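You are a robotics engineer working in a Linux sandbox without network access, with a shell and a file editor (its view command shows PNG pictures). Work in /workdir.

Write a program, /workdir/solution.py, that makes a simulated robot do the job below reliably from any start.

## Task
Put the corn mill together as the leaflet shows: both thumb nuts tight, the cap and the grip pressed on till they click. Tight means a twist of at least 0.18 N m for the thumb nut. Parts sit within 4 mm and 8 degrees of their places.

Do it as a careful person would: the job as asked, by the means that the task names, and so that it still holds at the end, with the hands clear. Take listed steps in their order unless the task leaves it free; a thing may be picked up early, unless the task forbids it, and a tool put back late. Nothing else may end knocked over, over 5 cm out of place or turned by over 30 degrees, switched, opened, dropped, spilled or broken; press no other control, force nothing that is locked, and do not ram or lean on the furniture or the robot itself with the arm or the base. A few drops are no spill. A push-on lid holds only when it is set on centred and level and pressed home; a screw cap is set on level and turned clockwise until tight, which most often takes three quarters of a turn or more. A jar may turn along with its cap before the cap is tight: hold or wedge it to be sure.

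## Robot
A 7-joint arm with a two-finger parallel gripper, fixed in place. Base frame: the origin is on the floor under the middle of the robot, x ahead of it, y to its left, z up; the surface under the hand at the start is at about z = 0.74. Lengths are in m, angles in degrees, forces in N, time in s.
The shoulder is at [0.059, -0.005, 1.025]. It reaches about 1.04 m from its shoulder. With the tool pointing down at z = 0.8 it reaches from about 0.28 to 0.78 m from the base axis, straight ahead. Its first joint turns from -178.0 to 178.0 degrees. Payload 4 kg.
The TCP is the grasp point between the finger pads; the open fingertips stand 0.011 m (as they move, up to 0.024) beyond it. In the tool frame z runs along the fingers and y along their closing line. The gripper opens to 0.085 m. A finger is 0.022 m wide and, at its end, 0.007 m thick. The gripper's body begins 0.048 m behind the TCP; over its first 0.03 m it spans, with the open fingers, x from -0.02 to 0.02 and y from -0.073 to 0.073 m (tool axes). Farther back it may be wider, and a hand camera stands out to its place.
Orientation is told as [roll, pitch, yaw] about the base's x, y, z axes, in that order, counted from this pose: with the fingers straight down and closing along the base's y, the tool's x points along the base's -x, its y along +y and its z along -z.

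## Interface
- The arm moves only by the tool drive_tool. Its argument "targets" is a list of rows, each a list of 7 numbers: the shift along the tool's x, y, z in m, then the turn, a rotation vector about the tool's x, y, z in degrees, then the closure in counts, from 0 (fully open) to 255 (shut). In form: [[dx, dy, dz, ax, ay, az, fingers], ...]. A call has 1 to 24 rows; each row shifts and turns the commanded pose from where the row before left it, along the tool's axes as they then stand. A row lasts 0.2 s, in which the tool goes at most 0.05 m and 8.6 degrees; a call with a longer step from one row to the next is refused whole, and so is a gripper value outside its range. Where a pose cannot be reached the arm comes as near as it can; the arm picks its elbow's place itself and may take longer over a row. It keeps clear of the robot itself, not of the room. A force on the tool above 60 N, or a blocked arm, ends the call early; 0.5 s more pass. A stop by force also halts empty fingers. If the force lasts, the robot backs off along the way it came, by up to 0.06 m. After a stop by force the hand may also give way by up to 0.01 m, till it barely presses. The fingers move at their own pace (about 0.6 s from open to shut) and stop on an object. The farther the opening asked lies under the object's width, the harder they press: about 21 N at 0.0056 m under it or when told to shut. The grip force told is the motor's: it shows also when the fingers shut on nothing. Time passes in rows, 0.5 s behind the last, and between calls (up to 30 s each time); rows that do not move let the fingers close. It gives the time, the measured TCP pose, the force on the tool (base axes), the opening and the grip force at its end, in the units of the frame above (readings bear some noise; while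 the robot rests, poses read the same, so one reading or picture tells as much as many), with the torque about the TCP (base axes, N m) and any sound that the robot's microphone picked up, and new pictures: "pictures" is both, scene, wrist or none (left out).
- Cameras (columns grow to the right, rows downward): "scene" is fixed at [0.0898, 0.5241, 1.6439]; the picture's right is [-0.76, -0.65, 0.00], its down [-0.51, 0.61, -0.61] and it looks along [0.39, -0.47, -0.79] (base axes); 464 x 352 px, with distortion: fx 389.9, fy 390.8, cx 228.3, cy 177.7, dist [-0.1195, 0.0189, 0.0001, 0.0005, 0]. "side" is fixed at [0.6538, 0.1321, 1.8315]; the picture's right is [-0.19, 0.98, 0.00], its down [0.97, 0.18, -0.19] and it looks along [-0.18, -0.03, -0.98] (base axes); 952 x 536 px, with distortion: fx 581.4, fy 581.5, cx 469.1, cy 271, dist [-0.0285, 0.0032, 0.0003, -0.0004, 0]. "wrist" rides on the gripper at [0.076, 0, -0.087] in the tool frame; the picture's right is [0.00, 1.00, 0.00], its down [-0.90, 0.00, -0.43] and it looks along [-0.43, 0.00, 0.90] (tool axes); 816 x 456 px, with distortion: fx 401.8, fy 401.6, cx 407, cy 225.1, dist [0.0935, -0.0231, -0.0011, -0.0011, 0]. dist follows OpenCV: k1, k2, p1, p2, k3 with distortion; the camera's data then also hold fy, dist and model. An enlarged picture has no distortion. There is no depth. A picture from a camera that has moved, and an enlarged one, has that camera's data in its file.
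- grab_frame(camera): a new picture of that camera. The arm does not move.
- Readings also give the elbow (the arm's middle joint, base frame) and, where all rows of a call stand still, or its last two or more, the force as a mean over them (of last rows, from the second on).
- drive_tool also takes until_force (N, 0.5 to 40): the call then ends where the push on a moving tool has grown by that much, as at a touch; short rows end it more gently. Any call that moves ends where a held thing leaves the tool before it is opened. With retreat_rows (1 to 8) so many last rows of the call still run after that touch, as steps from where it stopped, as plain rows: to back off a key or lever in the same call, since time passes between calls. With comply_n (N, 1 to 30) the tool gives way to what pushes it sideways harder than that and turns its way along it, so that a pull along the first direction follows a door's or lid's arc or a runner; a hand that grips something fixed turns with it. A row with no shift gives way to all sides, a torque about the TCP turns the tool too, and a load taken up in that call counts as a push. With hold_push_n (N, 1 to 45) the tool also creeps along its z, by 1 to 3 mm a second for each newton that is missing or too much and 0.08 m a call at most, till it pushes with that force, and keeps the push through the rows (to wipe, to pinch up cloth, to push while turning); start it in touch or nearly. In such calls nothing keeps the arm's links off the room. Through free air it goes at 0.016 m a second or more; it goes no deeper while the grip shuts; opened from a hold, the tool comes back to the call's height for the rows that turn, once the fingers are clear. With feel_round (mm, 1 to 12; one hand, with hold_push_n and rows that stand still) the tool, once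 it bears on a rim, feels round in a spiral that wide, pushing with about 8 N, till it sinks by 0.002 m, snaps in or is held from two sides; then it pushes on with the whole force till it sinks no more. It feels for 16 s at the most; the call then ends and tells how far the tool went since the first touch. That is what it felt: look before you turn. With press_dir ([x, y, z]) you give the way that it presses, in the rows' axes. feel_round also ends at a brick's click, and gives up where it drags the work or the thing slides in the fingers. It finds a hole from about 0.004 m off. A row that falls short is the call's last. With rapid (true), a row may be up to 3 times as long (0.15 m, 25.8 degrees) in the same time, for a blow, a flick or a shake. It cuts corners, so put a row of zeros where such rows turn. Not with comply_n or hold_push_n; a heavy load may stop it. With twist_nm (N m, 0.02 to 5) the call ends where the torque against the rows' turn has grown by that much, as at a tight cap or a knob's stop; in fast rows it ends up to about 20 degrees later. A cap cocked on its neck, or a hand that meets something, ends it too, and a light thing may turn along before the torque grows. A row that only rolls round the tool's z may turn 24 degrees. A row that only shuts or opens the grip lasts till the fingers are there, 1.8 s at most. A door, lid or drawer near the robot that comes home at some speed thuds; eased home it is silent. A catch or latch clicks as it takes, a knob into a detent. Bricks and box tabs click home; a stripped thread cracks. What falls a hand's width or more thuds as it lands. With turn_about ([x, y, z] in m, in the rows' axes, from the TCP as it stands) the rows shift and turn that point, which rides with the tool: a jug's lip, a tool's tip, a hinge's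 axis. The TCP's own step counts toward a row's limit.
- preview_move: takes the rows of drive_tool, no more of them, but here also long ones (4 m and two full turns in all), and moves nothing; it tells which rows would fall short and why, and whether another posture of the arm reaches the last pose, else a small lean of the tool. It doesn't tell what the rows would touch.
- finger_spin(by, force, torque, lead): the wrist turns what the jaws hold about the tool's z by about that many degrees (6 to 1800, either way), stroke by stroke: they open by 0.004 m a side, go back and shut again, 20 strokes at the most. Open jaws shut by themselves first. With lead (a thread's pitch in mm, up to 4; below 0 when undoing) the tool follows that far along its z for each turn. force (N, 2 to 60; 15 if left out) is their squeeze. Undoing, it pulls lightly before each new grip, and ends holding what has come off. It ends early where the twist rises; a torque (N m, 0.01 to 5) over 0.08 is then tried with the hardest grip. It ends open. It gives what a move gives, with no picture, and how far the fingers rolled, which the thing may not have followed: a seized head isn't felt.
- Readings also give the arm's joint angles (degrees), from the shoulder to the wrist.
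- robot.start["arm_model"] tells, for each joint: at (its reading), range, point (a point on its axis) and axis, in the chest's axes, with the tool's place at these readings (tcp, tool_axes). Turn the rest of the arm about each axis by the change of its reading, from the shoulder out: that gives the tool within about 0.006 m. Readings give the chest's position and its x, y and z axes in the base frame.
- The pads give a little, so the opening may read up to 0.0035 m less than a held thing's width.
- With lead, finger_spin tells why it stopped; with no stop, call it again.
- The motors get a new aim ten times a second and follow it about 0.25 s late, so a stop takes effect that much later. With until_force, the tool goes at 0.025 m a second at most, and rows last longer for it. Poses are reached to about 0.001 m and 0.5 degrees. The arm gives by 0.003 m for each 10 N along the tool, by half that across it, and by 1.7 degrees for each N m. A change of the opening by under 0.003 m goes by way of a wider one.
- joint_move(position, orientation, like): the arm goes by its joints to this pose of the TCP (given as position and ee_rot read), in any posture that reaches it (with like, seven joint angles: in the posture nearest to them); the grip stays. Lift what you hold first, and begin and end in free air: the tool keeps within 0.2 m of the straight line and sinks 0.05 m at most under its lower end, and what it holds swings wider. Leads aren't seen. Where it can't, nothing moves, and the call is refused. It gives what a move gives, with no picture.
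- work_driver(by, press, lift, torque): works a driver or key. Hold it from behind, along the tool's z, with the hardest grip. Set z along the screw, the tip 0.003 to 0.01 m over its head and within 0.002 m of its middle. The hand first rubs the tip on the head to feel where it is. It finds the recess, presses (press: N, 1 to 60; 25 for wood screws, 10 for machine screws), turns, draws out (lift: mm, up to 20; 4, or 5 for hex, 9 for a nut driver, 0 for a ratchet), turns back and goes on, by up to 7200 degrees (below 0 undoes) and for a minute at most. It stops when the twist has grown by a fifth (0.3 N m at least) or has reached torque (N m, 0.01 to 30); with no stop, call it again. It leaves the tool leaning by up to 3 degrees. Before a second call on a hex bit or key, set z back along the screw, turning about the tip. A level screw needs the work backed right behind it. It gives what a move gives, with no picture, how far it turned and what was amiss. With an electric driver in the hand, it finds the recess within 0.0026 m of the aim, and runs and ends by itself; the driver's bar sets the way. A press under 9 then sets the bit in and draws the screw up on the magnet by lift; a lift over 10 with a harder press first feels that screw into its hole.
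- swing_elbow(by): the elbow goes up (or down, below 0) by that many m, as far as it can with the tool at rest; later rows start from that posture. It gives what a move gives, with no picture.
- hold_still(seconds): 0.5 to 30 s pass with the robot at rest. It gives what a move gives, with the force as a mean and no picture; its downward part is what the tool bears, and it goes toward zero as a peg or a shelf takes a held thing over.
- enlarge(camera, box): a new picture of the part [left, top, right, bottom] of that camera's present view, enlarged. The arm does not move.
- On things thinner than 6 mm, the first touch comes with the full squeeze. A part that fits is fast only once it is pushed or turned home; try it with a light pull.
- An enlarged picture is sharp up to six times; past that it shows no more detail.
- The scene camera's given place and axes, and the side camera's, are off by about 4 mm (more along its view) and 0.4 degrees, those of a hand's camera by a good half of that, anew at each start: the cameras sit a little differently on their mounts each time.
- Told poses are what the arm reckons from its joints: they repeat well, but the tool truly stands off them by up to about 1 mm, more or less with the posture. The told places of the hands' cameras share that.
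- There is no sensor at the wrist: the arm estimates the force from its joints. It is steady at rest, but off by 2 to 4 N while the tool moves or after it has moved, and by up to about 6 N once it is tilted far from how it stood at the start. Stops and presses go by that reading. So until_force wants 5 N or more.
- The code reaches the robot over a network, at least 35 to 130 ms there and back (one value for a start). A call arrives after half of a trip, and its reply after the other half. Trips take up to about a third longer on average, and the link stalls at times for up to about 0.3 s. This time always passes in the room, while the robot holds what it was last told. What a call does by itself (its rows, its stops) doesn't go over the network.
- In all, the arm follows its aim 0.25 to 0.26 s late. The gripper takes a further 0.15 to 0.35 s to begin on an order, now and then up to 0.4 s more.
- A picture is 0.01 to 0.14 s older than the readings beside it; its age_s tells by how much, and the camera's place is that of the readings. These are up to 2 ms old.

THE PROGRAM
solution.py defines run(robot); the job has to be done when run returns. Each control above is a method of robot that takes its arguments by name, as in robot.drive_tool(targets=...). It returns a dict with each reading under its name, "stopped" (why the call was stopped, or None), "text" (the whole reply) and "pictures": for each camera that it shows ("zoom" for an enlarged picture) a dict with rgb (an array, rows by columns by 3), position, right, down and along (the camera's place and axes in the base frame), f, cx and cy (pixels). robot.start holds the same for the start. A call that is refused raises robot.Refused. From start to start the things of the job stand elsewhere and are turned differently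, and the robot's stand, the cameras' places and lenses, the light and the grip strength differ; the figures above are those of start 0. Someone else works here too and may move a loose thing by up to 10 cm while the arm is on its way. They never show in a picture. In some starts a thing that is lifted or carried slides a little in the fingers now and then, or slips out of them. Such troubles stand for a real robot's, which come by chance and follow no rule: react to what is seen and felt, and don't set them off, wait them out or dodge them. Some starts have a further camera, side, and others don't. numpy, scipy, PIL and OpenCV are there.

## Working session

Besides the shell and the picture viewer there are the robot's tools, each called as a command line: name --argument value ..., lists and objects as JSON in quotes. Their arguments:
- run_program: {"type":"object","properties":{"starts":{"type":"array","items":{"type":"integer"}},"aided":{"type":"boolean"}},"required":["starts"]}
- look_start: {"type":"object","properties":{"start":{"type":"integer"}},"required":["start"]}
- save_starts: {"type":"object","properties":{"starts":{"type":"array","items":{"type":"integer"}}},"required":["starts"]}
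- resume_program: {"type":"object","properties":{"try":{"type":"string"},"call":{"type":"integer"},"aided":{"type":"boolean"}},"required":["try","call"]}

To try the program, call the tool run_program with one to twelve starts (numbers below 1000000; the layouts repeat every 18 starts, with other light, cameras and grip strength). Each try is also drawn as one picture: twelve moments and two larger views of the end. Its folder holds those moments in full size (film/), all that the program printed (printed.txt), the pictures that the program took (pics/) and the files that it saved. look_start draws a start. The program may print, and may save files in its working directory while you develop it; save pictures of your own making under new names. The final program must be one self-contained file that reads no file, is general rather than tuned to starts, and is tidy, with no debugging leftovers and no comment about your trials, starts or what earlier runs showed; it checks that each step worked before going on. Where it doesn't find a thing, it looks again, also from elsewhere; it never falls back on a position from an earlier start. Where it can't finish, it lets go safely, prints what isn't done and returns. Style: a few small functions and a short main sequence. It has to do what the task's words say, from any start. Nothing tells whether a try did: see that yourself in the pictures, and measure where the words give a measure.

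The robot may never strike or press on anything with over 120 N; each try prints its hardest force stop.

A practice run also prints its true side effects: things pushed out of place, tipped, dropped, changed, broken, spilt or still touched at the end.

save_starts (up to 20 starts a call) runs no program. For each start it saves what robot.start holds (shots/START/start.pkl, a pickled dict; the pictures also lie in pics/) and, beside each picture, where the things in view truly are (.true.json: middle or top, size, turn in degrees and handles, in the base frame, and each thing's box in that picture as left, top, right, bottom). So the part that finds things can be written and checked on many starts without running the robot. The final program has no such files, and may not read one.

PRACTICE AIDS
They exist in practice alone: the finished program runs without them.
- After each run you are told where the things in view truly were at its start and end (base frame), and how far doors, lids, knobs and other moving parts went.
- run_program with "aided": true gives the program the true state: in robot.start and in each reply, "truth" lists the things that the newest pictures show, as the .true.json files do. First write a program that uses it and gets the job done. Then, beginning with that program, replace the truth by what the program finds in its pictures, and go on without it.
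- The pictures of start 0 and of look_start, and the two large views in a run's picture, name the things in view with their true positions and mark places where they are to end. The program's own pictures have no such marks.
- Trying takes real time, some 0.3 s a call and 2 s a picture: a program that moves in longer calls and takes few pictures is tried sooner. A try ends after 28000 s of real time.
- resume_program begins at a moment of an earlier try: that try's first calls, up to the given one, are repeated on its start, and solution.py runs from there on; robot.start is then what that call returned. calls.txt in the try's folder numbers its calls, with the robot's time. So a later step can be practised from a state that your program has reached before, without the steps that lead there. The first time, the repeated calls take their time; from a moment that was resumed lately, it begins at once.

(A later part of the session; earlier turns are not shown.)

```bash
cd /workdir; cat src/00_head.py src/10_geom.py src/20_parts.py
```

```text
"""Puts the corn mill together."""
import collections
import contextlib
import functools
import itertools

import cv2
import numpy as np
from scipy.spatial import ConvexHull
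from scipy.spatial.transform import Rotation


# ---------------------------------------------------------------- poses

X, Y, Z = np.eye(3)
MM = 1e-3


def unit(v):
    return v / (np.linalg.norm(v, axis=-1, keepdims=True) + 1e-12)


def turn(axis, degrees):
    return cv2.Rodrigues(unit(np.asarray(axis, float)) * np.radians(degrees))[0]


def rotvec(R):
    return Rotation.from_matrix(R).as_rotvec()


def angle_of(R):
    return np.degrees(np.arccos(np.clip((np.trace(R[:3, :3]) - 1) / 2, -1, 1)))


def between(a, b):
    return np.degrees(np.arccos(np.clip(unit(a) @ unit(b), -1, 1)))


def swing(a, b):
    """The shortest rotation that takes direction a to direction b."""
    axis = np.cross(a, b)
    if np.linalg.norm(axis) < 1e-9:
        axis = np.cross(a, X if abs(a[0]) < 0.9 else Y)
    return turn(axis, between(a, b))


def pose(p=(0, 0, 0), R=np.eye(3)):
    T = np.eye(4)
    T[:3, :3], T[:3, 3] = R, p
    return T


def inverse(T):
    return pose(-T[:3, :3].T @ T[:3, 3], T[:3, :3].T)


def apply(T, points):
    return points @ T[:3, :3].T + T[:3, 3]


def shifted(T, by):
    return pose(T[:3, 3] + by, T[:3, :3])


def heading(v):
    return np.degrees(np.arctan2(v[1], v[0]))


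def tilt_of(T):
    return between(T[:3, 2], Z)


def wrap(degrees, period=360):
    return (degrees + period / 2) % period - period / 2


# ---------------------------------------------------------------- solids (given in mm)

class Box:
    def __init__(self, x0, x1, y0, y1, z0, z1):
        self.low, self.high = np.array([x0, y0, z0]) * MM, np.array([x1, y1, z1]) * MM

    def distance(self, points):
        d = np.abs(points - (self.low + self.high) / 2) - (self.high - self.low) / 2
        return np.linalg.norm(np.maximum(d, 0), axis=-1) + np.minimum(d.max(-1), 0)

    def edges(self, gap):
        """Rows of: point, tangent, the normals of the two faces, crease flag, length."""
        rows, axes = [], np.eye(3)
        for i, a, b in itertools.product(range(3), (-1, 1), (-1, 1)):
            j, k, size = (i + 1) % 3, (i + 2) % 3, self.high - self.low
            count = int(size[i] / gap + 0.73) or 1
            middle = (self.low + self.high + a * size * axes[j] + b * size * axes[k]) / 2
            for s in (np.arange(count) + 0.5) / count - 0.5:
                rows.append([*(middle + s * size * axes[i]), *axes[i], *(a * axes[j]), *(b * axes[k]), 1,
                             size[i] / count])
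        return np.array(rows)


class Lathe:
    """A turned solid; its (radius, height) outline runs counter-clockwise."""

    def __init__(self, outline, x=0, y=0, R=np.eye(3), z=0):
        self.outline, self.T = np.array(outline, float) * MM, pose(np.array([x, y, z]) * MM, R)
        r, (z0, z1) = self.outline[:, 0].max(), (self.outline[:, 1].min(), self.outline[:, 1].max())
        corners = apply(self.T, np.array(list(itertools.product((-r, r), (-r, r), (z0, z1)))))
        self.low, self.high = corners.min(0), corners.max(0)

    def distance(self, points):
        local = apply(inverse(self.T), points)
        r, z = np.hypot(local[..., 0], local[..., 1]), local[..., 2]
        square, inside = np.full(r.shape, np.inf), np.zeros(r.shape, bool)
        for (r0, z0), (r1, z1) in zip(self.outline, np.roll(self.outline, -1, 0)):
            if r0 or r1:
                t = np.clip(((r - r0) * (r1 - r0) + (z - z0) * (z1 - z0)) / ((r1 - r0) ** 2 + (z1 - z0) ** 2), 0, 1)
                square = np.minimum(square, (r - r0 - t * (r1 - r0)) ** 2 + (z - z0 - t * (z1 - z0)) ** 2)
                if z0 != z1:
                    inside ^= ((z0 > z) != (z1 > z)) & (r < r0 + (z - z0) * (r1 - r0) / (z1 - z0))
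        return np.sqrt(square) * np.where(inside, -1, 1)

    def edges(self, gap):
        along = np.roll(self.outline, -1, 0) - self.outline
        normals, rows = unit(along[:, ::-1] * [1, -1]), []

        def spun(v, a):
            return np.stack([v[0] * np.cos(a), v[0] * np.sin(a), v[1] + 0 * a], 1)

        for i, (corner, step) in enumerate(zip(self.outline, along)):
            if corner[0]:
                count = max(12, int(2 * np.pi * corner[0] / gap))
                a = np.arange(count) * 2 * np.pi / count
                rows.append(np.c_[spun(corner, a), spun((1, 0), a + np.pi / 2), spun(normals[i - 1], a),
                                  spun(normals[i], a), np.full(count, normals[i - 1] @ normals[i] < 0.76),
                                  np.full(count, 2 * np.pi * corner[0] / count)])
            if abs(normals[i, 0]) > 0.05 and corner[0] + abs(step[0]):
                count, a = int(np.linalg.norm(step) / gap + 0.73) or 1, np.radians(np.arange(0, 360, 9))
                for s in (np.arange(count) + 0.5) / count:
                    rows.append(np.c_[spun(corner + s * step, a), spun(unit(step), a),
                                      spun(normals[i], a - np.radians(4.5)), spun(normals[i], a + np.radians(4.5)),
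                                      0 * a, 0 * a + np.linalg.norm(step) / count])
        rows = np.vstack(rows)
        rows[:, :12] = (rows[:, :12].reshape(-1, 4, 3) @ self.T[:3, :3].T).reshape(-1, 12)
        rows[:, :3] += self.T[:3, 3]
        return rows


class Link:
    """A bar with round ends that runs from a to b in the y-z plane."""

    def __init__(self, a, b, radius, half_width):
        self.a, self.b, self.radius, self.half = np.array(a) * MM, np.array(b) * MM, radius * MM, half_width * MM
        self.low = np.r_[-self.half, np.minimum(self.a, self.b) - self.radius]
        self.high = np.r_[self.half, np.maximum(self.a, self.b) + self.radius]

    def distance(self, points):
        off, run = points[..., 1:] - self.a, self.b - self.a
        flat = np.linalg.norm(off - np.clip(off @ run / (run @ run), 0, 1)[..., None] * run, axis=-1) - self.radius
        side = np.abs(points[..., 0]) - self.half
        return np.hypot(np.maximum(flat, 0), np.maximum(side, 0)) + np.minimum(np.maximum(flat, side), 0)


def rod(radius, z0, z1, **place):
    return Lathe([(0, z0), (radius, z0), (radius, z1), (0, z1)], **place)


def tube(inner, outer, z0, z1):
    return Lathe([(inner, z0), (outer, z0), (outer, z1), (inner, z1)])


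def hole(radius, x, z, side):
    """The edge rows of a round hole in a face that looks up (side 1) or down (side -1)."""
    a = np.radians(np.arange(0, 360, 20))
    c, s, o = np.cos(a), np.sin(a), np.zeros(len(a))
    return np.c_[(x + radius * c) * MM, radius * s * MM, o + z * MM, -s, c, o, o, o, o + side, o, o, o + side,
                 o + 1, o + 2 * np.pi * radius * MM / len(a)]


def seam(start, end, normal):
    """The edge rows of a straight mark on a face."""
    start, end = np.array(start) * MM, np.array(end) * MM
    count = int(np.linalg.norm(end - start) / (1.5 * MM) + 0.73)
    return np.array([[*(start + s * (end - start)), *unit(end - start), *normal, *normal, 1,
                      np.linalg.norm(end - start) / count] for s in (np.arange(count) + 0.5) / count])


class Shape:
    """A union of solids, with samples of the edges that can show in a picture."""

    def __init__(self, solids, marks=(), gap=1.5):
        self.solids, self.marks, self.gap = solids, list(marks), gap * MM
        self.low = np.min([s.low for s in solids], 0)
        self.high = np.max([s.high for s in solids], 0)
        self.middle, self.radius = (self.low + self.high) / 2, np.linalg.norm(self.high - self.low) / 2

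    def distance(self, points):
        return np.min([s.distance(points) for s in self.solids], 0)

    def edges(self):
        rows = np.vstack([s.edges(self.gap) for s in self.solids])
        free = [self.distance(rows[:, :3] + 0.4 * MM * rows[:, k:k + 3]) > 0.2 * MM for k in (6, 9)]
        return np.vstack([rows[free[0] & free[1]], *self.marks])

    def cloud(self):
        """Points spread over the surface."""
        parts = []
        for solid in self.solids:
            step = np.clip(np.linalg.norm(solid.high - solid.low) / 25, 2.5 * MM, 7 * MM)
            ranges = [np.linspace(a, b, int((b - a) / step) + 2) for a, b in zip(solid.low, solid.high)]
            points = np.stack(np.meshgrid(*ranges), -1).reshape(-1, 3)
            points = points[np.abs(solid.distance(points)) < 0.6 * step]
            slope = np.stack([solid.distance(points + e) - solid.distance(points - e) for e in np.eye(3) * 1e-5], 1)
            parts.append(points - solid.distance(points)[:, None] * unit(slope))
        points = np.vstack(parts)
        return points[self.distance(points) > -0.5 * MM]

    def gap_to(self, points, limit):
        """The least distance to any of the points (in this shape's frame), up to the limit."""
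        points = points[((points > self.low - limit) & (points < self.high + limit)).all(1)]
        for solid in self.solids:
            near = points[((points > solid.low - max(limit, 0)) & (points < solid.high + max(limit, 0))).all(1)]
            if len(near):
                limit = min(limit, solid.distance(near).min())
        return limit

    def hull(self):
        return self.cloud[ConvexHull(self.cloud).vertices]

    def hides(self, points, eye):
        """Which of the points (in this shape's frame) lie behind the shape as seen from the eye."""
        ray = unit(eye - points)
        t0, t1 = (self.low - points) / (ray + 1e-12), (self.high - points) / (ray + 1e-12)
        at = np.maximum(np.minimum(t0, t1).max(1), 0.8 * MM)
        end = np.minimum(np.maximum(t0, t1).min(1), np.linalg.norm(eye - points, axis=1) - 30 * MM)
        hidden, live = np.zeros(len(points), bool), np.flatnonzero(at < end)
        while len(live):
            steps = np.minimum(at[live, None] + np.arange(8) * 1.5 * MM, end[live, None])
            d = self.distance(points[live, None] + steps[..., None] * ray[live, None])
            hidden[live] = d.min(1) < -0.15 * MM
            at[live] += 12 * MM + np.maximum(d[:, -1] - 1.5 * MM, 0)
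            live = live[~hidden[live] & (at[live] < end[live])]
        return hidden

    def outline(self, eye):
        """The edge rows that show from an eye given in this shape's frame."""
        rows = self.edges
        ray = unit(eye - rows[:, :3])
        a, b = (ray * rows[:, 6:9]).sum(1), (ray * rows[:, 9:12]).sum(1)
        rows = rows[((a > 0) != (b > 0)) | ((rows[:, 12] > 0) & (np.maximum(a, b) > 0))]
        return rows[~self.hides(rows[:, :3], eye)]
# ---------------------------------------------------------------- the mill's parts and the hand

TABLE = 0.74
POST, CRANK_ARM = 68, 95

BODY = Shape([Box(-84.3, 84.3, -74.3, 74.3, 0, 12), Box(-81.7, 81.7, -65.7, 65.7, 74.3, 82),
              Box(-70, -30, -60, 60, 12, 74.3), Box(30, 70, -60, 60, 12, 74.3), Box(-30, 30, -60, 60, 56, 74.3),
              Box(-30, 30, 48, 60, 12, 56), tube(29, 35.9, 82, 92),
              *(rod(7, 82, 152.4, x=x) for x in (-POST, POST)), *(rod(3, 152.4, 171, x=x) for x in (-POST, POST))],
             gap=2.5)
DRAWER = Shape([Box(-27.8, -24.2, -33, 61, 0, 40), Box(24.2, 27.8, -33, 61, 0, 40), Box(-24.2, 24.2, 57.4, 61, 0, 40),
                Box(-24.2, 24.2, -33, -29.4, 0, 40), Box(-24.2, 24.2, -29.4, 57.4, 0, 4),
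                Box(-27.8, 27.8, -41, -33, 0, 40),
                Lathe([(0, 0), (4, 0), (4, 9), (8.5, 10.3), (8.5, 19.3), (0, 19.3)], y=-41, z=20.5, R=turn(X, 90))], gap=2)
RING = Shape([tube(19.6, 28, 0, 25.5)])
SPINDLE = Shape([Lathe([(0, 0), (17.5, 0), (17.5, 2.7), (6, 28.2), (6, 99), (0, 99)]), Box(-3.8, 3.8, -3.8, 3.8, 99, 115),
                 rod(2.5, 115, 125.6)], gap=1.2)
HOPPER = Shape([Lathe([(29.3, 0), (32.3, 0), (32.3, 16.4), (50.4, 38.5), (50.4, 52), (47.1, 52), (47.1, 40),
                       (29.3, 17.5)])], gap=2)
BAR = Shape([Box(-82, 82, -12, 12, 0, 10)], [hole(r, x, z, side) for r, x in ((6.5, 0), (3.6, POST), (3.6, -POST))
                                             for z, side in ((10, 1), (0, -1))])
NUT = Shape([Lathe([(3.3, 0), (8, 0), (8, 4.8), (13.6, 4.8), (13.6, 14.4), (13.1, 15.5), (3.3, 15.5)])], gap=1)
CRANK = Shape([Box(-12, 12, -12, -4.2, 0, 14), Box(-12, 12, 4.2, 12, 0, 14), Box(-12, -4.2, -4.2, 4.2, 0, 14),
               Box(4.2, 12, -4.2, 4.2, 0, 14), Box(12, 90, -6.6, 6.6, 0, 10), rod(11.6, 0, 10, x=CRANK_ARM),
               rod(3.5, 10, 30, x=CRANK_ARM)])
CAP = Shape([Lathe([(2.8, 0), (10.8, 0), (10.8, 13), (9.3, 16), (4.5, 18.6), (0, 19), (0, 12), (2.8, 12)])], gap=1)
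GRIP = Shape([Lathe([(4, 0), (11.9, 0), (11.9, 23.5), (15, 27.5), (15, 35.7), (12.6, 39.2), (6, 41.7), (0, 42), (0, 22),
                     (4, 22)])], gap=1)
BOARD = Shape([Box(-125, 125, -125, 125, 0, 12)], gap=4)
PIN = Shape([rod(2.5, 117, 126.4)], gap=0.5)
TOWER = Shape([rod(51, 92, 144), Box(-82, 82, -14, 14, 152, 178), Box(-12, 107, -12, 12, 178, 218)])
PILLAR = Shape([rod(1, 0, 150)])
LEAFLET = Shape([Box(-210, 210, 0, 4, 3, 303)], gap=5)

CAMERA = pose(np.array([75.6, 0, -87.6]) * MM, turn(Y, -25.49) @ turn(Z, 90))
OPEN = 85.2


def fingertip(width):
    """How far (mm) the fingertips stand beyond the TCP at this opening (mm)."""
    return np.sqrt(57 ** 2 - ((width - 11) / 2) ** 2) - 32.9


def pads(width):
    tip, inner = fingertip(width), width / 2
    sides = [sorted([s * inner, s * (inner + 6.75)]) for s in (-1, 1)]
    return Shape([Box(-11, 11, *y, tip - 37.5, tip - 2.5) for y in sides],
                 [seam([11, y, tip - 37.5], [11, y, tip - 2.5], X) for y in (inner + 1.6, -inner - 1.6)], gap=1)


@functools.cache
def hand(width):
    tip, inner = fingertip(width), width / 2
    joint, heel = np.array([inner + 7.2, tip - 44.2]), np.array([inner + 25.1, tip - 50.7])
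    knuckle = np.radians(-6.8 + 45.8 * (1 - width / OPEN))
    elbow = np.array([30.6 + 31.7 * np.cos(knuckle), -83.8 + 31.7 * np.sin(knuckle)])
    links = [((12.7, -77.3), joint, 6, 19.5), (joint, heel, 6.5, 9), (heel, elbow, 6.5, 13.5),
             (elbow, (30.6, -83.8), 6.5, 13.5)]
    solids = [Box(-20, 20, -38, 38, -100, -62), rod(43, -145, -82), rod(48, -340, -145),
              Box(-60, 0, -19, 19, -135, -85), Box(40, 104, -25, 25, -135, -76), Box(0, 92, -55, 55, -215, -150)]
    for s in (-1, 1):
        solids += [Box(-11, 11, *sorted([s * inner, s * (inner + 7)]), tip - 37.5, tip),
                   Box(-7.5, 7.5, *sorted([s * (inner + 7), s * (inner + 13.5)]), tip - 44, tip - 7)]
        solids += [Link(np.multiply(a, (s, 1)), np.multiply(b, (s, 1)), r, half) for a, b, r, half in links]
    return Shape(solids)


class Grasp:
    """T is where the tool stands in a part's frame when it holds it, and take where it stands before it shuts."""

    def __init__(self, T, width, lean, cost, take=None):
        self.T, self.width, self.lean, self.cost, self.take = T, width, lean, cost, T if take is None else take

    @functools.cache
    def misses(self, shape, spare):
        """Whether the hand is clear of the shape while it is open by spare mm a side."""
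        return bool(hand(min(round(self.width + 2 * spare), 85)).gap_to(apply(inverse(self.take), shape.cloud), MM) >= MM)


def grasps(width, low, high, spot=(0, 0), flat=0, wanted=12, cost=0.0, both=False, tips=None):
    """Grasps that close along the part's y on a face from height low to high, flat mm to each side of spot."""
    face = np.array([(x, z) for x in np.linspace(-flat, flat, 5) for z in np.linspace(low, high, 25)])
    found = []
    for lean, side, tip in itertools.product((0, 12, -12, 24, -24, 35, -35, 45, -45, 60, -60, 75, -75, 90, -90),
                                             (0, 4, -4, 7, -7), tips or np.arange(low - 2, high - 2, 2.0)):
        R = turn(Y, lean) @ DOWN
        end = np.array([0, 0, tip]) + side * R[:, 0] + 5 * (abs(lean) > 60) * R[:, 2]
        across, back = ((face - end[::2]) @ R[::2, k] for k in (0, 2))
        touching = face[(np.abs(across) < 10.5) & (back < -0.5) & (back > -35)]
        length = np.ptp(touching[:, 1]) if len(touching) else 0
        if length >= 0.38 * wanted and (side * lean > 0 or not side or abs(lean) >= 45):
            T = pose((end + [*spot, 0] - fingertip(width) * R[:, 2]) * MM, R)
            price = cost + 3 * max(0, 1 - length / wanted) + (lean / 50) ** 2 + abs(side) / 12 + 0.01 * (high - tip)
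            found += [Grasp(T @ pose(R=turn(Z, a)), width, lean, price) for a in ((0, 180) if both else (0,))]
    return found


def turned(found, R, about=(0, 0, 0), lean=None):
    """The same grasps, turned about a point (mm) of the part; lean then tells from which side they come."""
    pivot = pose(np.array(about) * MM)
    return [Grasp(pivot @ pose(R=R) @ inverse(pivot) @ g.T, g.width, lean or g.lean, g.cost) for g in found]


def all_round(found, about):
    """The grasps, and the same from below."""
    return found + turned(found, turn(Y, 180), about, 180)


def askew(found, spot):
    """The grasps that lean far, begun at a slant about the spot: the part swings in line as the fingers shut."""
    pivot = pose(np.r_[spot, 0] * MM)
    return [Grasp(g.T, g.width, g.lean, g.cost + 2, pivot @ pose(R=turn(Z, a)) @ inverse(pivot) @ g.T)
            for g in found if abs(g.lean) in (35, 45) for a in (-14, 14)]


def pinches(shape, at):
    """Makeshift grasps of a shape as it lies, tried at random: wherever the pads would close on it squarely."""
    luck, found, floor = np.random.default_rng(), [], apply(at, shape.hull)[:, 2].min()
    for spot in apply(at, luck.choice(shape.cloud, 2500)):
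        R = turn(Z, luck.uniform(0, 360)) @ turn(Y, luck.uniform(-55, 55)) @ DOWN
        tip = spot + luck.uniform(3, 12) * MM * R[:, 2]
        T = inverse(at) @ pose([*tip[:2], max(tip[2], floor + (3 + 11 * abs(R[2, 0])) * MM)], R)
        local = apply(inverse(T), shape.cloud) / MM
        reached = local[(np.abs(local - [0, 0, -18]) < [9, 60, 16]).all(1)]
        if len(reached) > 10:
            ends = [reached[side > side.max() - 0.6] for side in (-reached[:, 1], reached[:, 1])]
            square = min(shape.distance(apply(T, (end + 3 * way) * MM)).max() for end, way in zip(ends, (-Y, Y)))
            a, b = ends[0].mean(0), ends[1].mean(0)
            if square > 2.75 * MM and 3 < (width := b[1] - a[1]) < 72:
                cost = 6 + between(b - a, Y) / 12 + np.linalg.norm((a + b) / 2 - local.mean(0)) / 25
                found.append(Grasp(T @ pose(np.array([0, (a[1] + b[1]) / 2, -fingertip(width)]) * MM), width, 0, cost))
    return sorted(found, key=lambda g: g.cost)


class Thing:
    """A thing on the table: T is its pose if known, and score how well it matched in a close look."""

    def __init__(self, name, shape, tint, period=360, rests=(), grasps=(), home=(0, 0, 0), entry=(0,), lean=0, rocks=()):
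        """period is the turn about its z that changes nothing, rests are the other ways it can lie, and rocks
        the ways from which it settles upright. home is a part's place on the mill, entry the heights over it at
        which the part meets a close fit, and lean how far the hand may lean while putting it there."""
        self.name, self.shape, self.tint, self.period, self.rests = name, shape, tint, period, [np.eye(3), *rests]
        self.grasps, self.rocks, self.roll = sorted(grasps, key=lambda g: g.cost), rocks, 44 if rocks else 30
        self.good = 0.38 if name in ("spindle", "drawer") else 0.5
        self.home, self.entry, self.lean = pose(np.array(home) * MM), np.array(entry) * MM, lean
        self.T, self.score, self.mounted, self.misses, self.fell = None, None, False, [], None

    @property
    def middle(self):
        return apply(self.T, self.shape.middle)

    def alike(self, T):
        """The poses that look like T; for a round thing that leans, one of them has its y level."""
        if self.period < 90 and 2 < tilt_of(T) < 178:
            T = T @ pose(R=turn(Z, heading(T[2, :2])))
        return [T @ pose(R=turn(Z, a)) for a in range(0, 360, self.period)]

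    def levelled(self, T):
        """The turn in which it lies on a level that is nearest to the one of T."""
        ups = [A[:3, :3] @ R[2] for A in self.alike(T) for R in self.rests]
        return swing(min(ups, key=lambda up: between(up, Z)), Z) @ T[:3, :3]

    def resting(self, R, spot, level):
        """Its pose when it lies turned by R on a level, with its middle over the spot."""
        return pose(np.r_[(spot - R @ self.shape.middle)[:2], level - (self.shape.hull @ R[2]).min()], R)


def tipped(axis, *angles):
    return [turn(axis, a) for a in angles]


def edgewise(thickness, half, x):
    """Grasps across the thickness of a part that lies on either of its long sides."""
    found = grasps(thickness, -half, half, (x, 0), 9, 9, both=True)
    return [Grasp(pose(thickness / 2 * MM * Z) @ g.T, g.width, 90, g.cost)
            for a in (90, -90) for g in turned(found, turn(X, a))]


def mill_parts():
    """The loose parts, in the leaflet's order."""
    drawer, bar = all_round(grasps(56, 4, 40, (-30, 0), 8, 20, both=True), (-30, 0, 22)), edgewise(10, 12, 22)
    for spot in itertools.product((-15, 20), (-26, 26)):
        drawer += grasps(3.6, 20, 40, spot, 8, 16, 6, True, (22, 28))
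    drawer = turned(drawer + edgewise(40, 28, -25), turn(Z, 90))
    for x in (0, 22, -22, 40, -40):
        across = grasps(24, 0, 10, (x, 0), 9, 7, abs(x) / 40, True)
        bar += across + askew(across, (x, 0))
    crank = all_round(grasps(24, 0, 14, (0, 0), 9, 10, both=True), (0, 0, 7)) + edgewise(10, 6.6, 32) \
        + all_round(grasps(13.2, 0, 10, (32, 0), 9, 7, 1.0, True), (32, 0, 5)) \
        + turned(grasps(7, 12, 29, (0, -CRANK_ARM), wanted=14, cost=6, both=True), turn(Z, 90))
    hopper = grasps(4.6, 40, 52, (0, 48.3), wanted=10, both=True) \
        + turned(grasps(64.6, 0, 16, wanted=10), turn(Y, 180), (0, 0, 8), 180)
    nut = all_round(grasps(28, 5, 15, wanted=10), (0, 0, 10))
    return [Thing("drawer", DRAWER, "wood", 360, [*tipped(Y, 90, -90, 180), turn(X, -90)], drawer, (0, -26, 12), (0,), 35,
                  tipped(Y, 48, -48)),
            Thing("ring", RING, "grey", 15, tipped(Y, 90), grasps(55, 1, 25), (0, 0, 82), (10,), 35),
            Thing("spindle", SPINDLE, "grey", 15, tipped(Y, 97),
                  grasps(12, 45, 98, wanted=28, tips=range(50, 90, 6)), (0, 0, 82), (25.5,), 24),
            Thing("hopper", HOPPER, "copper", 15, tipped(Y, 65, 180), hopper, (0, 0, 92), (116, 16), 35),
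            Thing("bar", BAR, "red", 180, tipped(X, 90), bar, (0, 0, 152.4), (55.5, 19), 35, tipped(X, 52)),
            *(Thing("nut", NUT, "brass", 15, tipped(Y, 90, 180), nut, (x, 0, 162.4), (9,), 0) for x in (-POST, POST)),
            Thing("crank", CRANK, "grey", 360, [*tipped(X, 90, -90), *tipped(Y, -171, -90)], crank, (0, 0, 181), (27,), 35,
                  tipped(X, 48, -48)),
            Thing("cap", CAP, "brass", 15, tipped(Y, 90), grasps(22, 0, 13, wanted=9), (0, 0, 198.8), (9,), 0),
            Thing("grip", GRIP, "brown", 15, tipped(Y, 84),
                  grasps(30, 27, 36, wanted=8, tips=range(10, 30, 3)), (CRANK_ARM, 0, 191), (20,), 24)]
```

```bash
cd /workdir; cat src/30_fit.py src/35_search.py src/37_heap.py
```

```text
# ---------------------------------------------------------------- fitting shapes to pictures

class Mount:
    """The correction of the hand camera's told pose, and how well it is known."""

    def __init__(self):
        self.T, self.stiff = np.eye(4), np.diag(1 / spread(2.5, 0.3) ** 2)


class View:
    """An undistorted picture with its camera; covers are the posed shapes that may hide things in it."""

    def __init__(self, picture, mount, covers=()):
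        right, down, along = (np.array(picture[k], float) for k in ("right", "down", "along"))
        R = Rotation.from_matrix(np.stack([right, down, along], 1)).as_matrix()
        self.told, self.mount, self.covers = pose(picture["position"], R), mount, list(covers)
        self.rgb, self.f, self.centre = picture["rgb"], picture["f"], np.array([picture["cx"], picture["cy"]])
        self.size, self.slopes, self.sway = np.array(self.rgb.shape[1::-1]), {}, np.eye(4)

    @property
    def T(self):
        return self.told @ self.mount.T @ self.sway

    def project(self, points):
        local = apply(inverse(self.T), points)
        depth = np.maximum(local[..., 2], 1e-3)
        return local[..., :2] / depth[..., None] * self.f + self.centre, depth

    def on_level(self, pixels, z):
        ray = np.concatenate([(np.asarray(pixels) - self.centre) / self.f, np.ones(np.shape(pixels)[:-1] + (1,))], -1)
        ray, eye = ray @ self.T[:3, :3].T, self.T[:3, 3]
        return eye + ray * ((z - eye[2]) / np.minimum(ray[..., 2:], -0.05))

    def shows(self, points, others=(), margin=3):
        pixels, _ = self.project(points)
        seen = ((pixels > margin) & (pixels < self.size - 1 - margin)).all(1)
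        for shape, T in [*self.covers, *others]:
            back, index = inverse(T), np.flatnonzero(seen)
            seen[index] = ~shape.hides(apply(back, points[index]), apply(back, self.T[:3, 3]))
        return seen

    def gradients(self, blur):
        """The colour's slopes along columns and rows, in 1/8000 per width of the blur."""
        if blur not in self.slopes:
            soft = cv2.GaussianBlur(np.log(self.rgb.astype(np.float32) + 25), (0, 0), blur)
            self.slopes[blur] = [cv2.Sobel(soft, -1, *d, scale=1000 * np.hypot(blur, 0.9)).astype(np.int16)
                                 for d in ((1, 0), (0, 1))]
        return self.slopes[blur]


def sample(image, pixels):
    flat = pixels.reshape(-1, 2).astype(np.float32)
    padded = np.resize(flat, (len(flat) // 512 + 1, 512, 2))
    values = cv2.remap(image, padded, None, cv2.INTER_LINEAR, borderMode=cv2.BORDER_REPLICATE)
    return values.reshape(-1, *image.shape[2:])[:len(flat)].reshape(pixels.shape[:-1] + image.shape[2:])


def edge_strength(view, pixels, normal, blur, faint=0.03):
    gx, gy = (sample(g, pixels) / np.float32(8000) for g in view.gradients(blur))
    nx, ny = normal[..., :1], normal[..., 1:]
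    across, along = np.linalg.norm(gx * nx + gy * ny, axis=-1), np.linalg.norm(gy * nx - gx * ny, axis=-1)
    clean = np.maximum(across - 1.5 * along, 0)
    return across, clean ** 2 / (clean ** 2 + faint ** 2)


def projected_edges(view, rows, T):
    pixels, depth = view.project(apply(T, rows[:, :3]))
    step = view.project(apply(T, rows[:, :3] + rows[:, 3:6] * MM))[0] - pixels
    weight = rows[:, 13] / MM * np.minimum(np.linalg.norm(step, axis=1) * depth / view.f / MM, 1)
    return pixels, unit(step[:, ::-1] * [1, -1]), depth, weight


class Matches:
    """The picture's edges that lie across from each visible edge sample of a posed shape."""

    def __init__(self, view, shape, T, reach, others=()):
        rows = shape.outline(apply(inverse(T), view.T[:3, 3]))
        whole = projected_edges(view, rows, T)[3].sum()
        self.view, self.rows = view, rows[view.shows(apply(T, rows[:, :3]), others)]
        self.pixels, self.normal, depth, self.weight = projected_edges(view, self.rows, T)
        self.share = self.weight.sum() / max(whole, 1e-9)
        self.scale = view.project(apply(T, shape.middle))[1] / view.f
        span = max(2.5 * reach / self.scale, 3)
        blur = 0.8 * 2 ** int(np.clip(np.log2(span / 7), 0, 2))
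        steps = np.arange(-int(span / blur) - 1, int(span / blur) + 2) * blur
        normal = self.normal[:, None]
        raw, good = edge_strength(view, self.pixels[:, None] + steps[:, None] * normal, normal, blur)
        a, b, c = raw[:, :-2], raw[:, 1:-1], raw[:, 2:]
        self.strength = good[:, 1:-1] * ((b > a) & (b >= c)) * (b / (raw.max(1, keepdims=True) + 1e-6)) ** 0.3
        self.offset = steps[1:-1] + blur * np.clip((c - a) / np.maximum(4 * b - 2 * a - 2 * c, 1e-6), -0.5, 0.5)

    def pull(self, T, width):
        """For each sample: how far (m) its edge lies off, and how sure that is."""
        moved = ((self.view.project(apply(T, self.rows[:, :3]))[0] - self.pixels) * self.normal).sum(1)
        off = (self.offset - moved[:, None]) * self.scale
        chance = self.strength * np.exp(-0.5 * (off / max(width, 0.8 * self.scale)) ** 2)
        total = chance.sum(1)
        return (chance * off).sum(1) / (total + 1e-9), total / (total + 0.15), chance.max(1, initial=0)

    def directions(self, T):
        """World points, and the unit moves of them that shift the samples across their edges."""
        points = apply(T, self.rows[:, :3])
        local = apply(inverse(self.view.T), points)
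        across = np.c_[self.normal, -(self.normal * local[:, :2]).sum(1) / local[:, 2]]
        return points, (across * (self.view.f * self.scale / local[:, 2:])) @ self.view.T[:3, :3].T


def spread(shift, degrees):
    return np.r_[np.broadcast_to(shift, 3) * MM, np.radians(np.broadcast_to(degrees, 3))]


def nudge(x):
    return pose(x[:3], cv2.Rodrigues(x[3:])[0])


def fit(shape, start, views, loose, reaches=(3, 1.5, 0.7, 0.4), others=(), axes=np.eye(3), learn=False, pivot=None):
    """Moves a shape from the start pose till its edges lie on those of the pictures.

    loose is the expected error of the start pose along and about the axes, at the pivot or else the middle; with
    learn, the camera's mount is corrected too. Returns the pose and the share of edges that match."""
    pivot = shape.middle if pivot is None else pivot
    frame, mount, mounted = pose(apply(start, pivot), axes), views[0].mount, views[0].mount.T
    sway = spread(0.25, 0.02) if len(views) > 1 else spread(1e-4, 1e-5)
    stiff = np.diag(1 / np.r_[loose, spread(1e-4, 1e-5), np.tile(sway, len(views))] ** 2)
    if learn:
        stiff[6:12, 6:12] = mount.stiff
    T, x = start, np.zeros(len(stiff))
    for reach in np.array(reaches) * MM:
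        found = [Matches(view, shape, T, reach, others) for view in views]
        for width in reach * np.array([1.0, 1.0, 0.8, 0.7, 0.6]):
            H, g = stiff.copy(), -stiff @ x
            for i, m in enumerate(found):
                off, sure, _ = m.pull(T, width)
                (points, across), eye = m.directions(T), m.view.T
                camera = -np.c_[across @ eye[:3, :3], np.cross(points - eye[:3, 3], across) @ eye[:3, :3]]
                J = np.c_[across @ axes, np.cross(points - apply(T, pivot), across) @ axes, camera, camera]
                w = m.weight * sure / (12 * max(width, 0.8 * m.scale) ** 2)
                index = np.r_[:12, 12 + 6 * i:18 + 6 * i]
                H[np.ix_(index, index)] += J.T @ (J * w[:, None])
                g[index] += J.T @ (w * off)
            x = x + 1.3 * np.linalg.solve(H, g)
            T = frame @ nudge(x[:6]) @ inverse(frame) @ start
            mount.T = mounted @ nudge(x[6:12] * learn)
            for i, view in enumerate(views):
                view.sway = nudge(x[12 + 6 * i:18 + 6 * i])
    if learn:
        mount.stiff = np.linalg.inv(np.linalg.inv(H)[6:12, 6:12] + np.diag(spread(0.1, 0.03) ** 2))
    matched = sum(m.weight @ m.pull(T, 0.5 * MM)[2] for m in found) / max(sum(m.weight.sum() for m in found), 1e-9)
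    for view in views:
        view.sway = np.eye(4)
    return T, matched * min(1, max(m.share for m in found) / 0.2)


# ---------------------------------------------------------------- searching the table

# For each tint, the ranges of its redness and its yellowness.
TINTS = {"wood": (-0.13, 0.07, 0.15, 0.55), "grey": (-0.07, 0.13, -0.3, 0.21), "brass": (-0.9, -0.09, 0.5, 2.5),
         "copper": (0.06, 0.6, 0.48, 1.5), "red": (0.3, 1.5, -0.3, 0.42), "brown": (0.07, 0.3, 0.18, 0.6)}


def tint_share(colours, tint):
    red, green, blue = np.moveaxis(np.log(colours.astype(np.float32) + 8), -1, 0)
    yellowness = green - blue
    redness, (r0, r1, y0, y1) = red - green - 0.6 * yellowness, TINTS[tint]
    inside = np.minimum(np.minimum(redness - r0, r1 - redness), np.minimum(yellowness - y0, y1 - yellowness) / 2)
    return np.clip(inside / 0.05 + 0.5, 0, 1)


def cover_mask(view, covers):
    mask = np.zeros(view.rgb.shape[:2], np.uint8)
    for shape, T in covers:
        for solid in shape.solids:
            pixels, depth = view.project(apply(T, solid_hull(solid)))
            if (depth > 0.02).sum() > 2:
                cv2.fillConvexPoly(mask, cv2.convexHull(pixels[depth > 0.02].astype(np.int32)), 1)
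    return cv2.dilate(mask, np.ones((7, 7), np.uint8)) > 0


@functools.cache
def solid_hull(solid):
    return Shape([solid]).hull


@functools.cache
def stencil(thing, rest):
    """How a resting thing shows from above: edge points, their tangents, points on it and points around it."""
    T, shape = thing.resting(thing.rests[rest], np.zeros(3), 0), thing.shape
    eyes = apply(inverse(T), np.array([(0, 0, 1), (0.3, 0, 1), (-0.3, 0, 1), (0, 0.3, 1), (0, -0.3, 1)]))
    rows = np.vstack([shape.outline(eye) for eye in eyes])
    rows = rows[apply(T, rows[:, :3])[:, 2] < 0.13]
    rows = rows[np.argsort(np.arctan2(*apply(T, rows[:, :3])[:, :2].T))]
    rows = rows[np.searchsorted(np.cumsum(rows[:, 13]), (np.arange(50) + 0.5) / 50 * rows[:, 13].sum())]
    tops = apply(T, shape.cloud[~shape.hides(shape.cloud, eyes[0])])
    tops, luck = tops[tops[:, 2] < 0.13], np.random.default_rng(0)
    around = luck.choice(tops, 600) + unit(luck.normal(size=(600, 3)) * [1, 1, 0]) * 9 * MM
    around = around[shape.distance(apply(inverse(T), around)) > 6 * MM]
    around = around[~shape.hides(apply(inverse(T), around), eyes[0])]
    return apply(T, rows[:, :3]), rows[:, 3:6] @ T[:3, :3].T, luck.choice(tops, 25), luck.choice(around, 25)


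class Survey:
    """The edges and tints that pictures from above agree on, on a grid of level layers over the table."""
    CELL, LAYER, CORNER, SIZE, RIM = 4 * MM, 6 * MM, np.array([-0.2, -1.0]), (310, 470), 30000

    def __init__(self, views):
        self.views, self.layers = views, {}
        self.spots = np.indices(self.SIZE).reshape(2, -1).T * self.CELL + self.CORNER
        self.maps = [self.features(view) for view in views]
        for view, features in zip(views, self.maps):
            features[cover_mask(view, view.covers)] = features[[0, -1]] = features[:, [0, -1]] = 0

    def features(self, view):
        """Per pixel, from 0 to 50: edges that run in eight directions, any edge, the tints, and a one."""
        pixels = np.indices(view.size, np.float32).T
        normals = [unit(view.T[:3, :2].T @ turn(Z, 22.5 * k) @ Y).astype(np.float32) for k in range(8)]
        edges = [edge_strength(view, pixels, normal, 0.8, 0.06)[1] for normal in normals]
        edges = [cv2.blur(cv2.dilate(e, np.ones((3, 3))), (3, 3)) for e in [*edges, np.max(edges, 0) ** 2]]
        tints = [tint_share(cv2.blur(view.rgb, (2, 2)), tint) for tint in TINTS]
        return np.dstack([np.uint8(50 * m) for m in edges + tints] + [np.ones(pixels.shape[:2], np.uint8)])

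    def cover(self, covers):
        """From now on leaves out what these posed shapes hide."""
        if covers:
            self.layers = {}
            for view, features in zip(self.views, self.maps):
                features[cover_mask(view, covers)] = 0

    def layer(self, index):
        if index not in self.layers:
            total = np.zeros((len(self.spots), 16), np.float32)
            for view, features in zip(self.views, self.maps):
                pixels, _ = view.project(np.c_[self.spots, np.full(len(self.spots), TABLE + index * self.LAYER)])
                column, row = np.clip(np.rint(pixels), 0, view.size - 1).astype(int).T
                total += features[row, column]
            mean = np.uint8(total[:, :15] / (10 * total[:, 15:] + 1) + 0.5)
            self.layers[index] = np.pad(mean.T, ((0, 0), (self.RIM, self.RIM))).copy()
        return self.layers[index]

    def napkin(self):
        """The shape and pose of a mound that takes in the checked napkin, or two Nones."""
        layer = self.layer(4)[:, self.RIM:-self.RIM].reshape(-1, *self.SIZE).astype(np.float32) / 5
        edges, red = (cv2.blur(layer[k], (9, 9)) for k in (8, 9 + list(TINTS).index("red")))
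        checked = cv2.morphologyEx(np.uint8((edges > 0.4) & (red > 0.08)), cv2.MORPH_OPEN, np.ones((13, 13)))
        count, labels, stats, _ = cv2.connectedComponentsWithStats(checked)
        if count > 1:
            spots = self.spots[labels.ravel() == 1 + stats[1:, cv2.CC_STAT_AREA].argmax()]
            r = np.sqrt(len(spots) / np.pi) * self.CELL / MM
            return Shape([Lathe([(0, 0), (r, 0), (r, 20), (r - 15, 42), (0, 42)])]), pose([*spots.mean(0), TABLE])
        return None, None

    def total(self, points, channels):
        """For each spot, the sum of the channels at these offsets from it."""
        total = np.zeros(len(self.spots), np.uint8)
        starts = np.rint(points[:, :2] / self.CELL).astype(int) @ [self.SIZE[1], 1] + self.RIM
        for index, channel, start in zip(np.rint(points[:, 2] / self.LAYER).astype(int), channels, starts):
            total += self.layer(index)[channel, start:start + len(total)]
        return total.astype(np.int16)

    def proposals(self, thing, rest, level, count):
        """The likeliest poses of a thing that rests in this way on a level: (score, pose)."""
        edges, tangents, tops, around = stencil(thing, rest)
        period = thing.period if abs(thing.rests[rest][2, 2]) > 0.99 else 360
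        yaws = np.linspace(0, period, int(np.radians(period) * thing.shape.radius / (7 * MM)) + 1, endpoint=False)
        tint, best = [9 + list(TINTS).index(thing.tint)] * 25, np.zeros(len(self.spots), np.int32)
        for i, yaw in enumerate(yaws):
            T = pose((level - TABLE) * Z, turn(Z, yaw))
            runs = np.where(np.abs(tangents[:, 2]) > 0.9, 8, np.rint((heading(tangents.T) + yaw) / 22.5) % 8)
            score = 3 * self.total(apply(T, edges), runs.astype(int))
            if thing.tint != "wood":
                score += 3 * self.total(apply(T, tops), tint) - 3 * self.total(apply(T, around), tint)
            np.maximum(best, score.astype(np.int32) * 256 + i, out=best)
        grid = best.reshape(self.SIZE).astype(np.float32)
        peaks = np.flatnonzero((grid == cv2.dilate(grid, np.ones((7, 7)))) & (grid > 256 * 250))
        return [(best[k] // 256 / 750, thing.resting(turn(Z, yaws[best[k] % 256]) @ thing.rests[rest],
                                                     np.r_[self.spots[k], 0], level))
                for k in peaks[np.argsort(-best[peaks])[:count]]]


class Heap:
    """The search for a part that lies anyhow on or against other things, by the edges that those leave unexplained."""
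    CELL, SIZE = 4 * MM, 160

    def __init__(self, part, middle, views, others):
        self.part, self.middle, self.views, self.luck = part, middle, views, np.random.default_rng()
        points = np.vstack([apply(T, shape.cloud) for shape, T in others])
        heights = np.full((self.SIZE, self.SIZE), TABLE, np.float32)
        np.maximum.at(heights, self.cells(points), points[:, 2])
        self.heights = cv2.morphologyEx(heights, cv2.MORPH_CLOSE, np.ones((3, 3)))
        self.clues = [self.unexplained(view, others) for view in views]
        lengths = part.shape.edges[:, 13] * (1 + 2 * part.shape.edges[:, 12])
        self.rows = self.luck.choice(part.shape.edges, 300, p=lengths / lengths.sum())

    def cells(self, points):
        cells = np.rint((points[..., :2] - self.middle[:2]) / self.CELL).astype(int) + self.SIZE // 2
        return tuple(np.moveaxis(np.clip(cells, 0, self.SIZE - 1), -1, 0))

    def unexplained(self, view, others):
        """For eight directions, how far (pixels) the nearest such edge of the part's tint lies."""
        gx, gy = view.gradients(0.8)
        edges = (cv2.Canny(gx, gy, 250, 500, L2gradient=True) > 0) & ~cover_mask(view, view.covers)
        known = np.zeros(edges.shape, np.uint8)
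        for shape, T in others:
            for pixel in view.project(apply(T, shape.outline(apply(inverse(T), view.T[:3, 3]))[:, :3]))[0]:
                cv2.circle(known, np.clip(pixel, -9, 999).astype(int).tolist(), 3, 1, -1)
        edges &= (known == 0) & (cv2.dilate(tint_share(view.rgb, self.part.tint), np.ones((5, 5))) > 0.5)
        runs = np.degrees(np.angle(((gx + 1j * gy) ** 2).sum(2))) / 2 + 90
        return np.array([cv2.distanceTransform(np.uint8(~edges | (np.abs(wrap(runs - 22.5 * k, 180)) > 20)), cv2.DIST_L2, 3)
                         for k in range(8)])

    def support(self, R, spots, width):
        """How well the part's edges are borne out when it is turned by each R, with its middle at each spot."""
        rows, total = self.rows, 0
        for view, clues in zip(self.views, self.clues):
            toward, middle = view.T[:3, :3].T @ R, apply(inverse(view.T), spots)
            x, y, z = np.moveaxis(toward @ (rows[:, :3] - self.part.shape.middle).T + middle[..., None], 1, 0)
            run, eye = toward[:, :2] @ rows[:, 3:6].T, -(unit(middle)[:, None] @ toward)[:, 0]
            a, b = eye @ rows[:, 6:9].T, eye @ rows[:, 9:12].T
            weight = np.where(rows[:, 12] > 0, np.maximum(a, b) > 0, np.abs(a + b) < 0.4) * np.hypot(run[:, 0], run[:, 1])
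            column, row = (np.clip(v / z * view.f + c, 0, n - 1).astype(int) for v, c, n in zip((x, y), view.centre, view.size))
            off = clues[np.rint(np.arctan2(run[:, 1], run[:, 0]) * 8 / np.pi).astype(int) % 8, row, column] * z / view.f
            total = total + (weight * (np.exp(-0.5 * (off / width) ** 2) - 0.3)).sum(1)
        return total

    def strewn(self, count, reach):
        """Turns and spots of the part, dropped at random within reach of the middle."""
        luck, shape = self.luck, self.part.shape
        tips = luck.normal(size=(count, 3)) * luck.choice([0.03, 0.15, 0.4, 1.5], (count, 1))
        R = (Rotation.from_rotvec(luck.uniform(0, 2 * np.pi, (count, 1)) * Z) * Rotation.from_rotvec(tips)).as_matrix() \
            @ luck.choice([np.eye(3), *self.part.rests], count)
        spots = self.middle + luck.uniform(-reach, reach, (count, 3)) * [1, 1, 0]
        points = (luck.choice(shape.cloud, 150) - shape.middle) @ R.transpose(0, 2, 1) + spots[:, None]
        lifts = np.sort(self.heights[self.cells(points)] - points[..., 2], 1)
        return R, spots + lifts[np.arange(count), luck.choice([-1, -4, -12], count), None] * Z

    def guesses(self, reach):
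        """The likeliest poses: the best of many random ones, each improved by small changes."""
        batches = [self.strewn(2000, reach) for _ in range(25)]
        scores = np.concatenate([self.support(*batch, 5 * MM) for batch in batches])
        R, spots = (np.concatenate(values) for values in zip(*batches))
        for width, count in ((5, 400), (4, 400), (3, 200), (3, 200), (2, 100), (2, 50), (1.5, 30), (1.5, 12)):
            best = np.argsort(-scores)[:count]
            R, spots, scores = R[best], spots[best], np.full(count, -np.inf)
            for size in np.r_[0, self.luck.uniform(0.3, 1.2, 20)] * width * MM:
                tips = Rotation.from_rotvec(self.luck.normal(size=(count, 3)) * size / self.part.shape.radius)
                tried = tips.as_matrix() @ R, spots + self.luck.normal(size=(count, 3)) * size
                found = self.support(*tried, width * MM)
                better = found > scores
                R[better], spots[better], scores[better] = tried[0][better], tried[1][better], found[better]
        return [pose(spot - turned @ self.part.shape.middle, turned) for turned, spot in zip(R, spots)]
```

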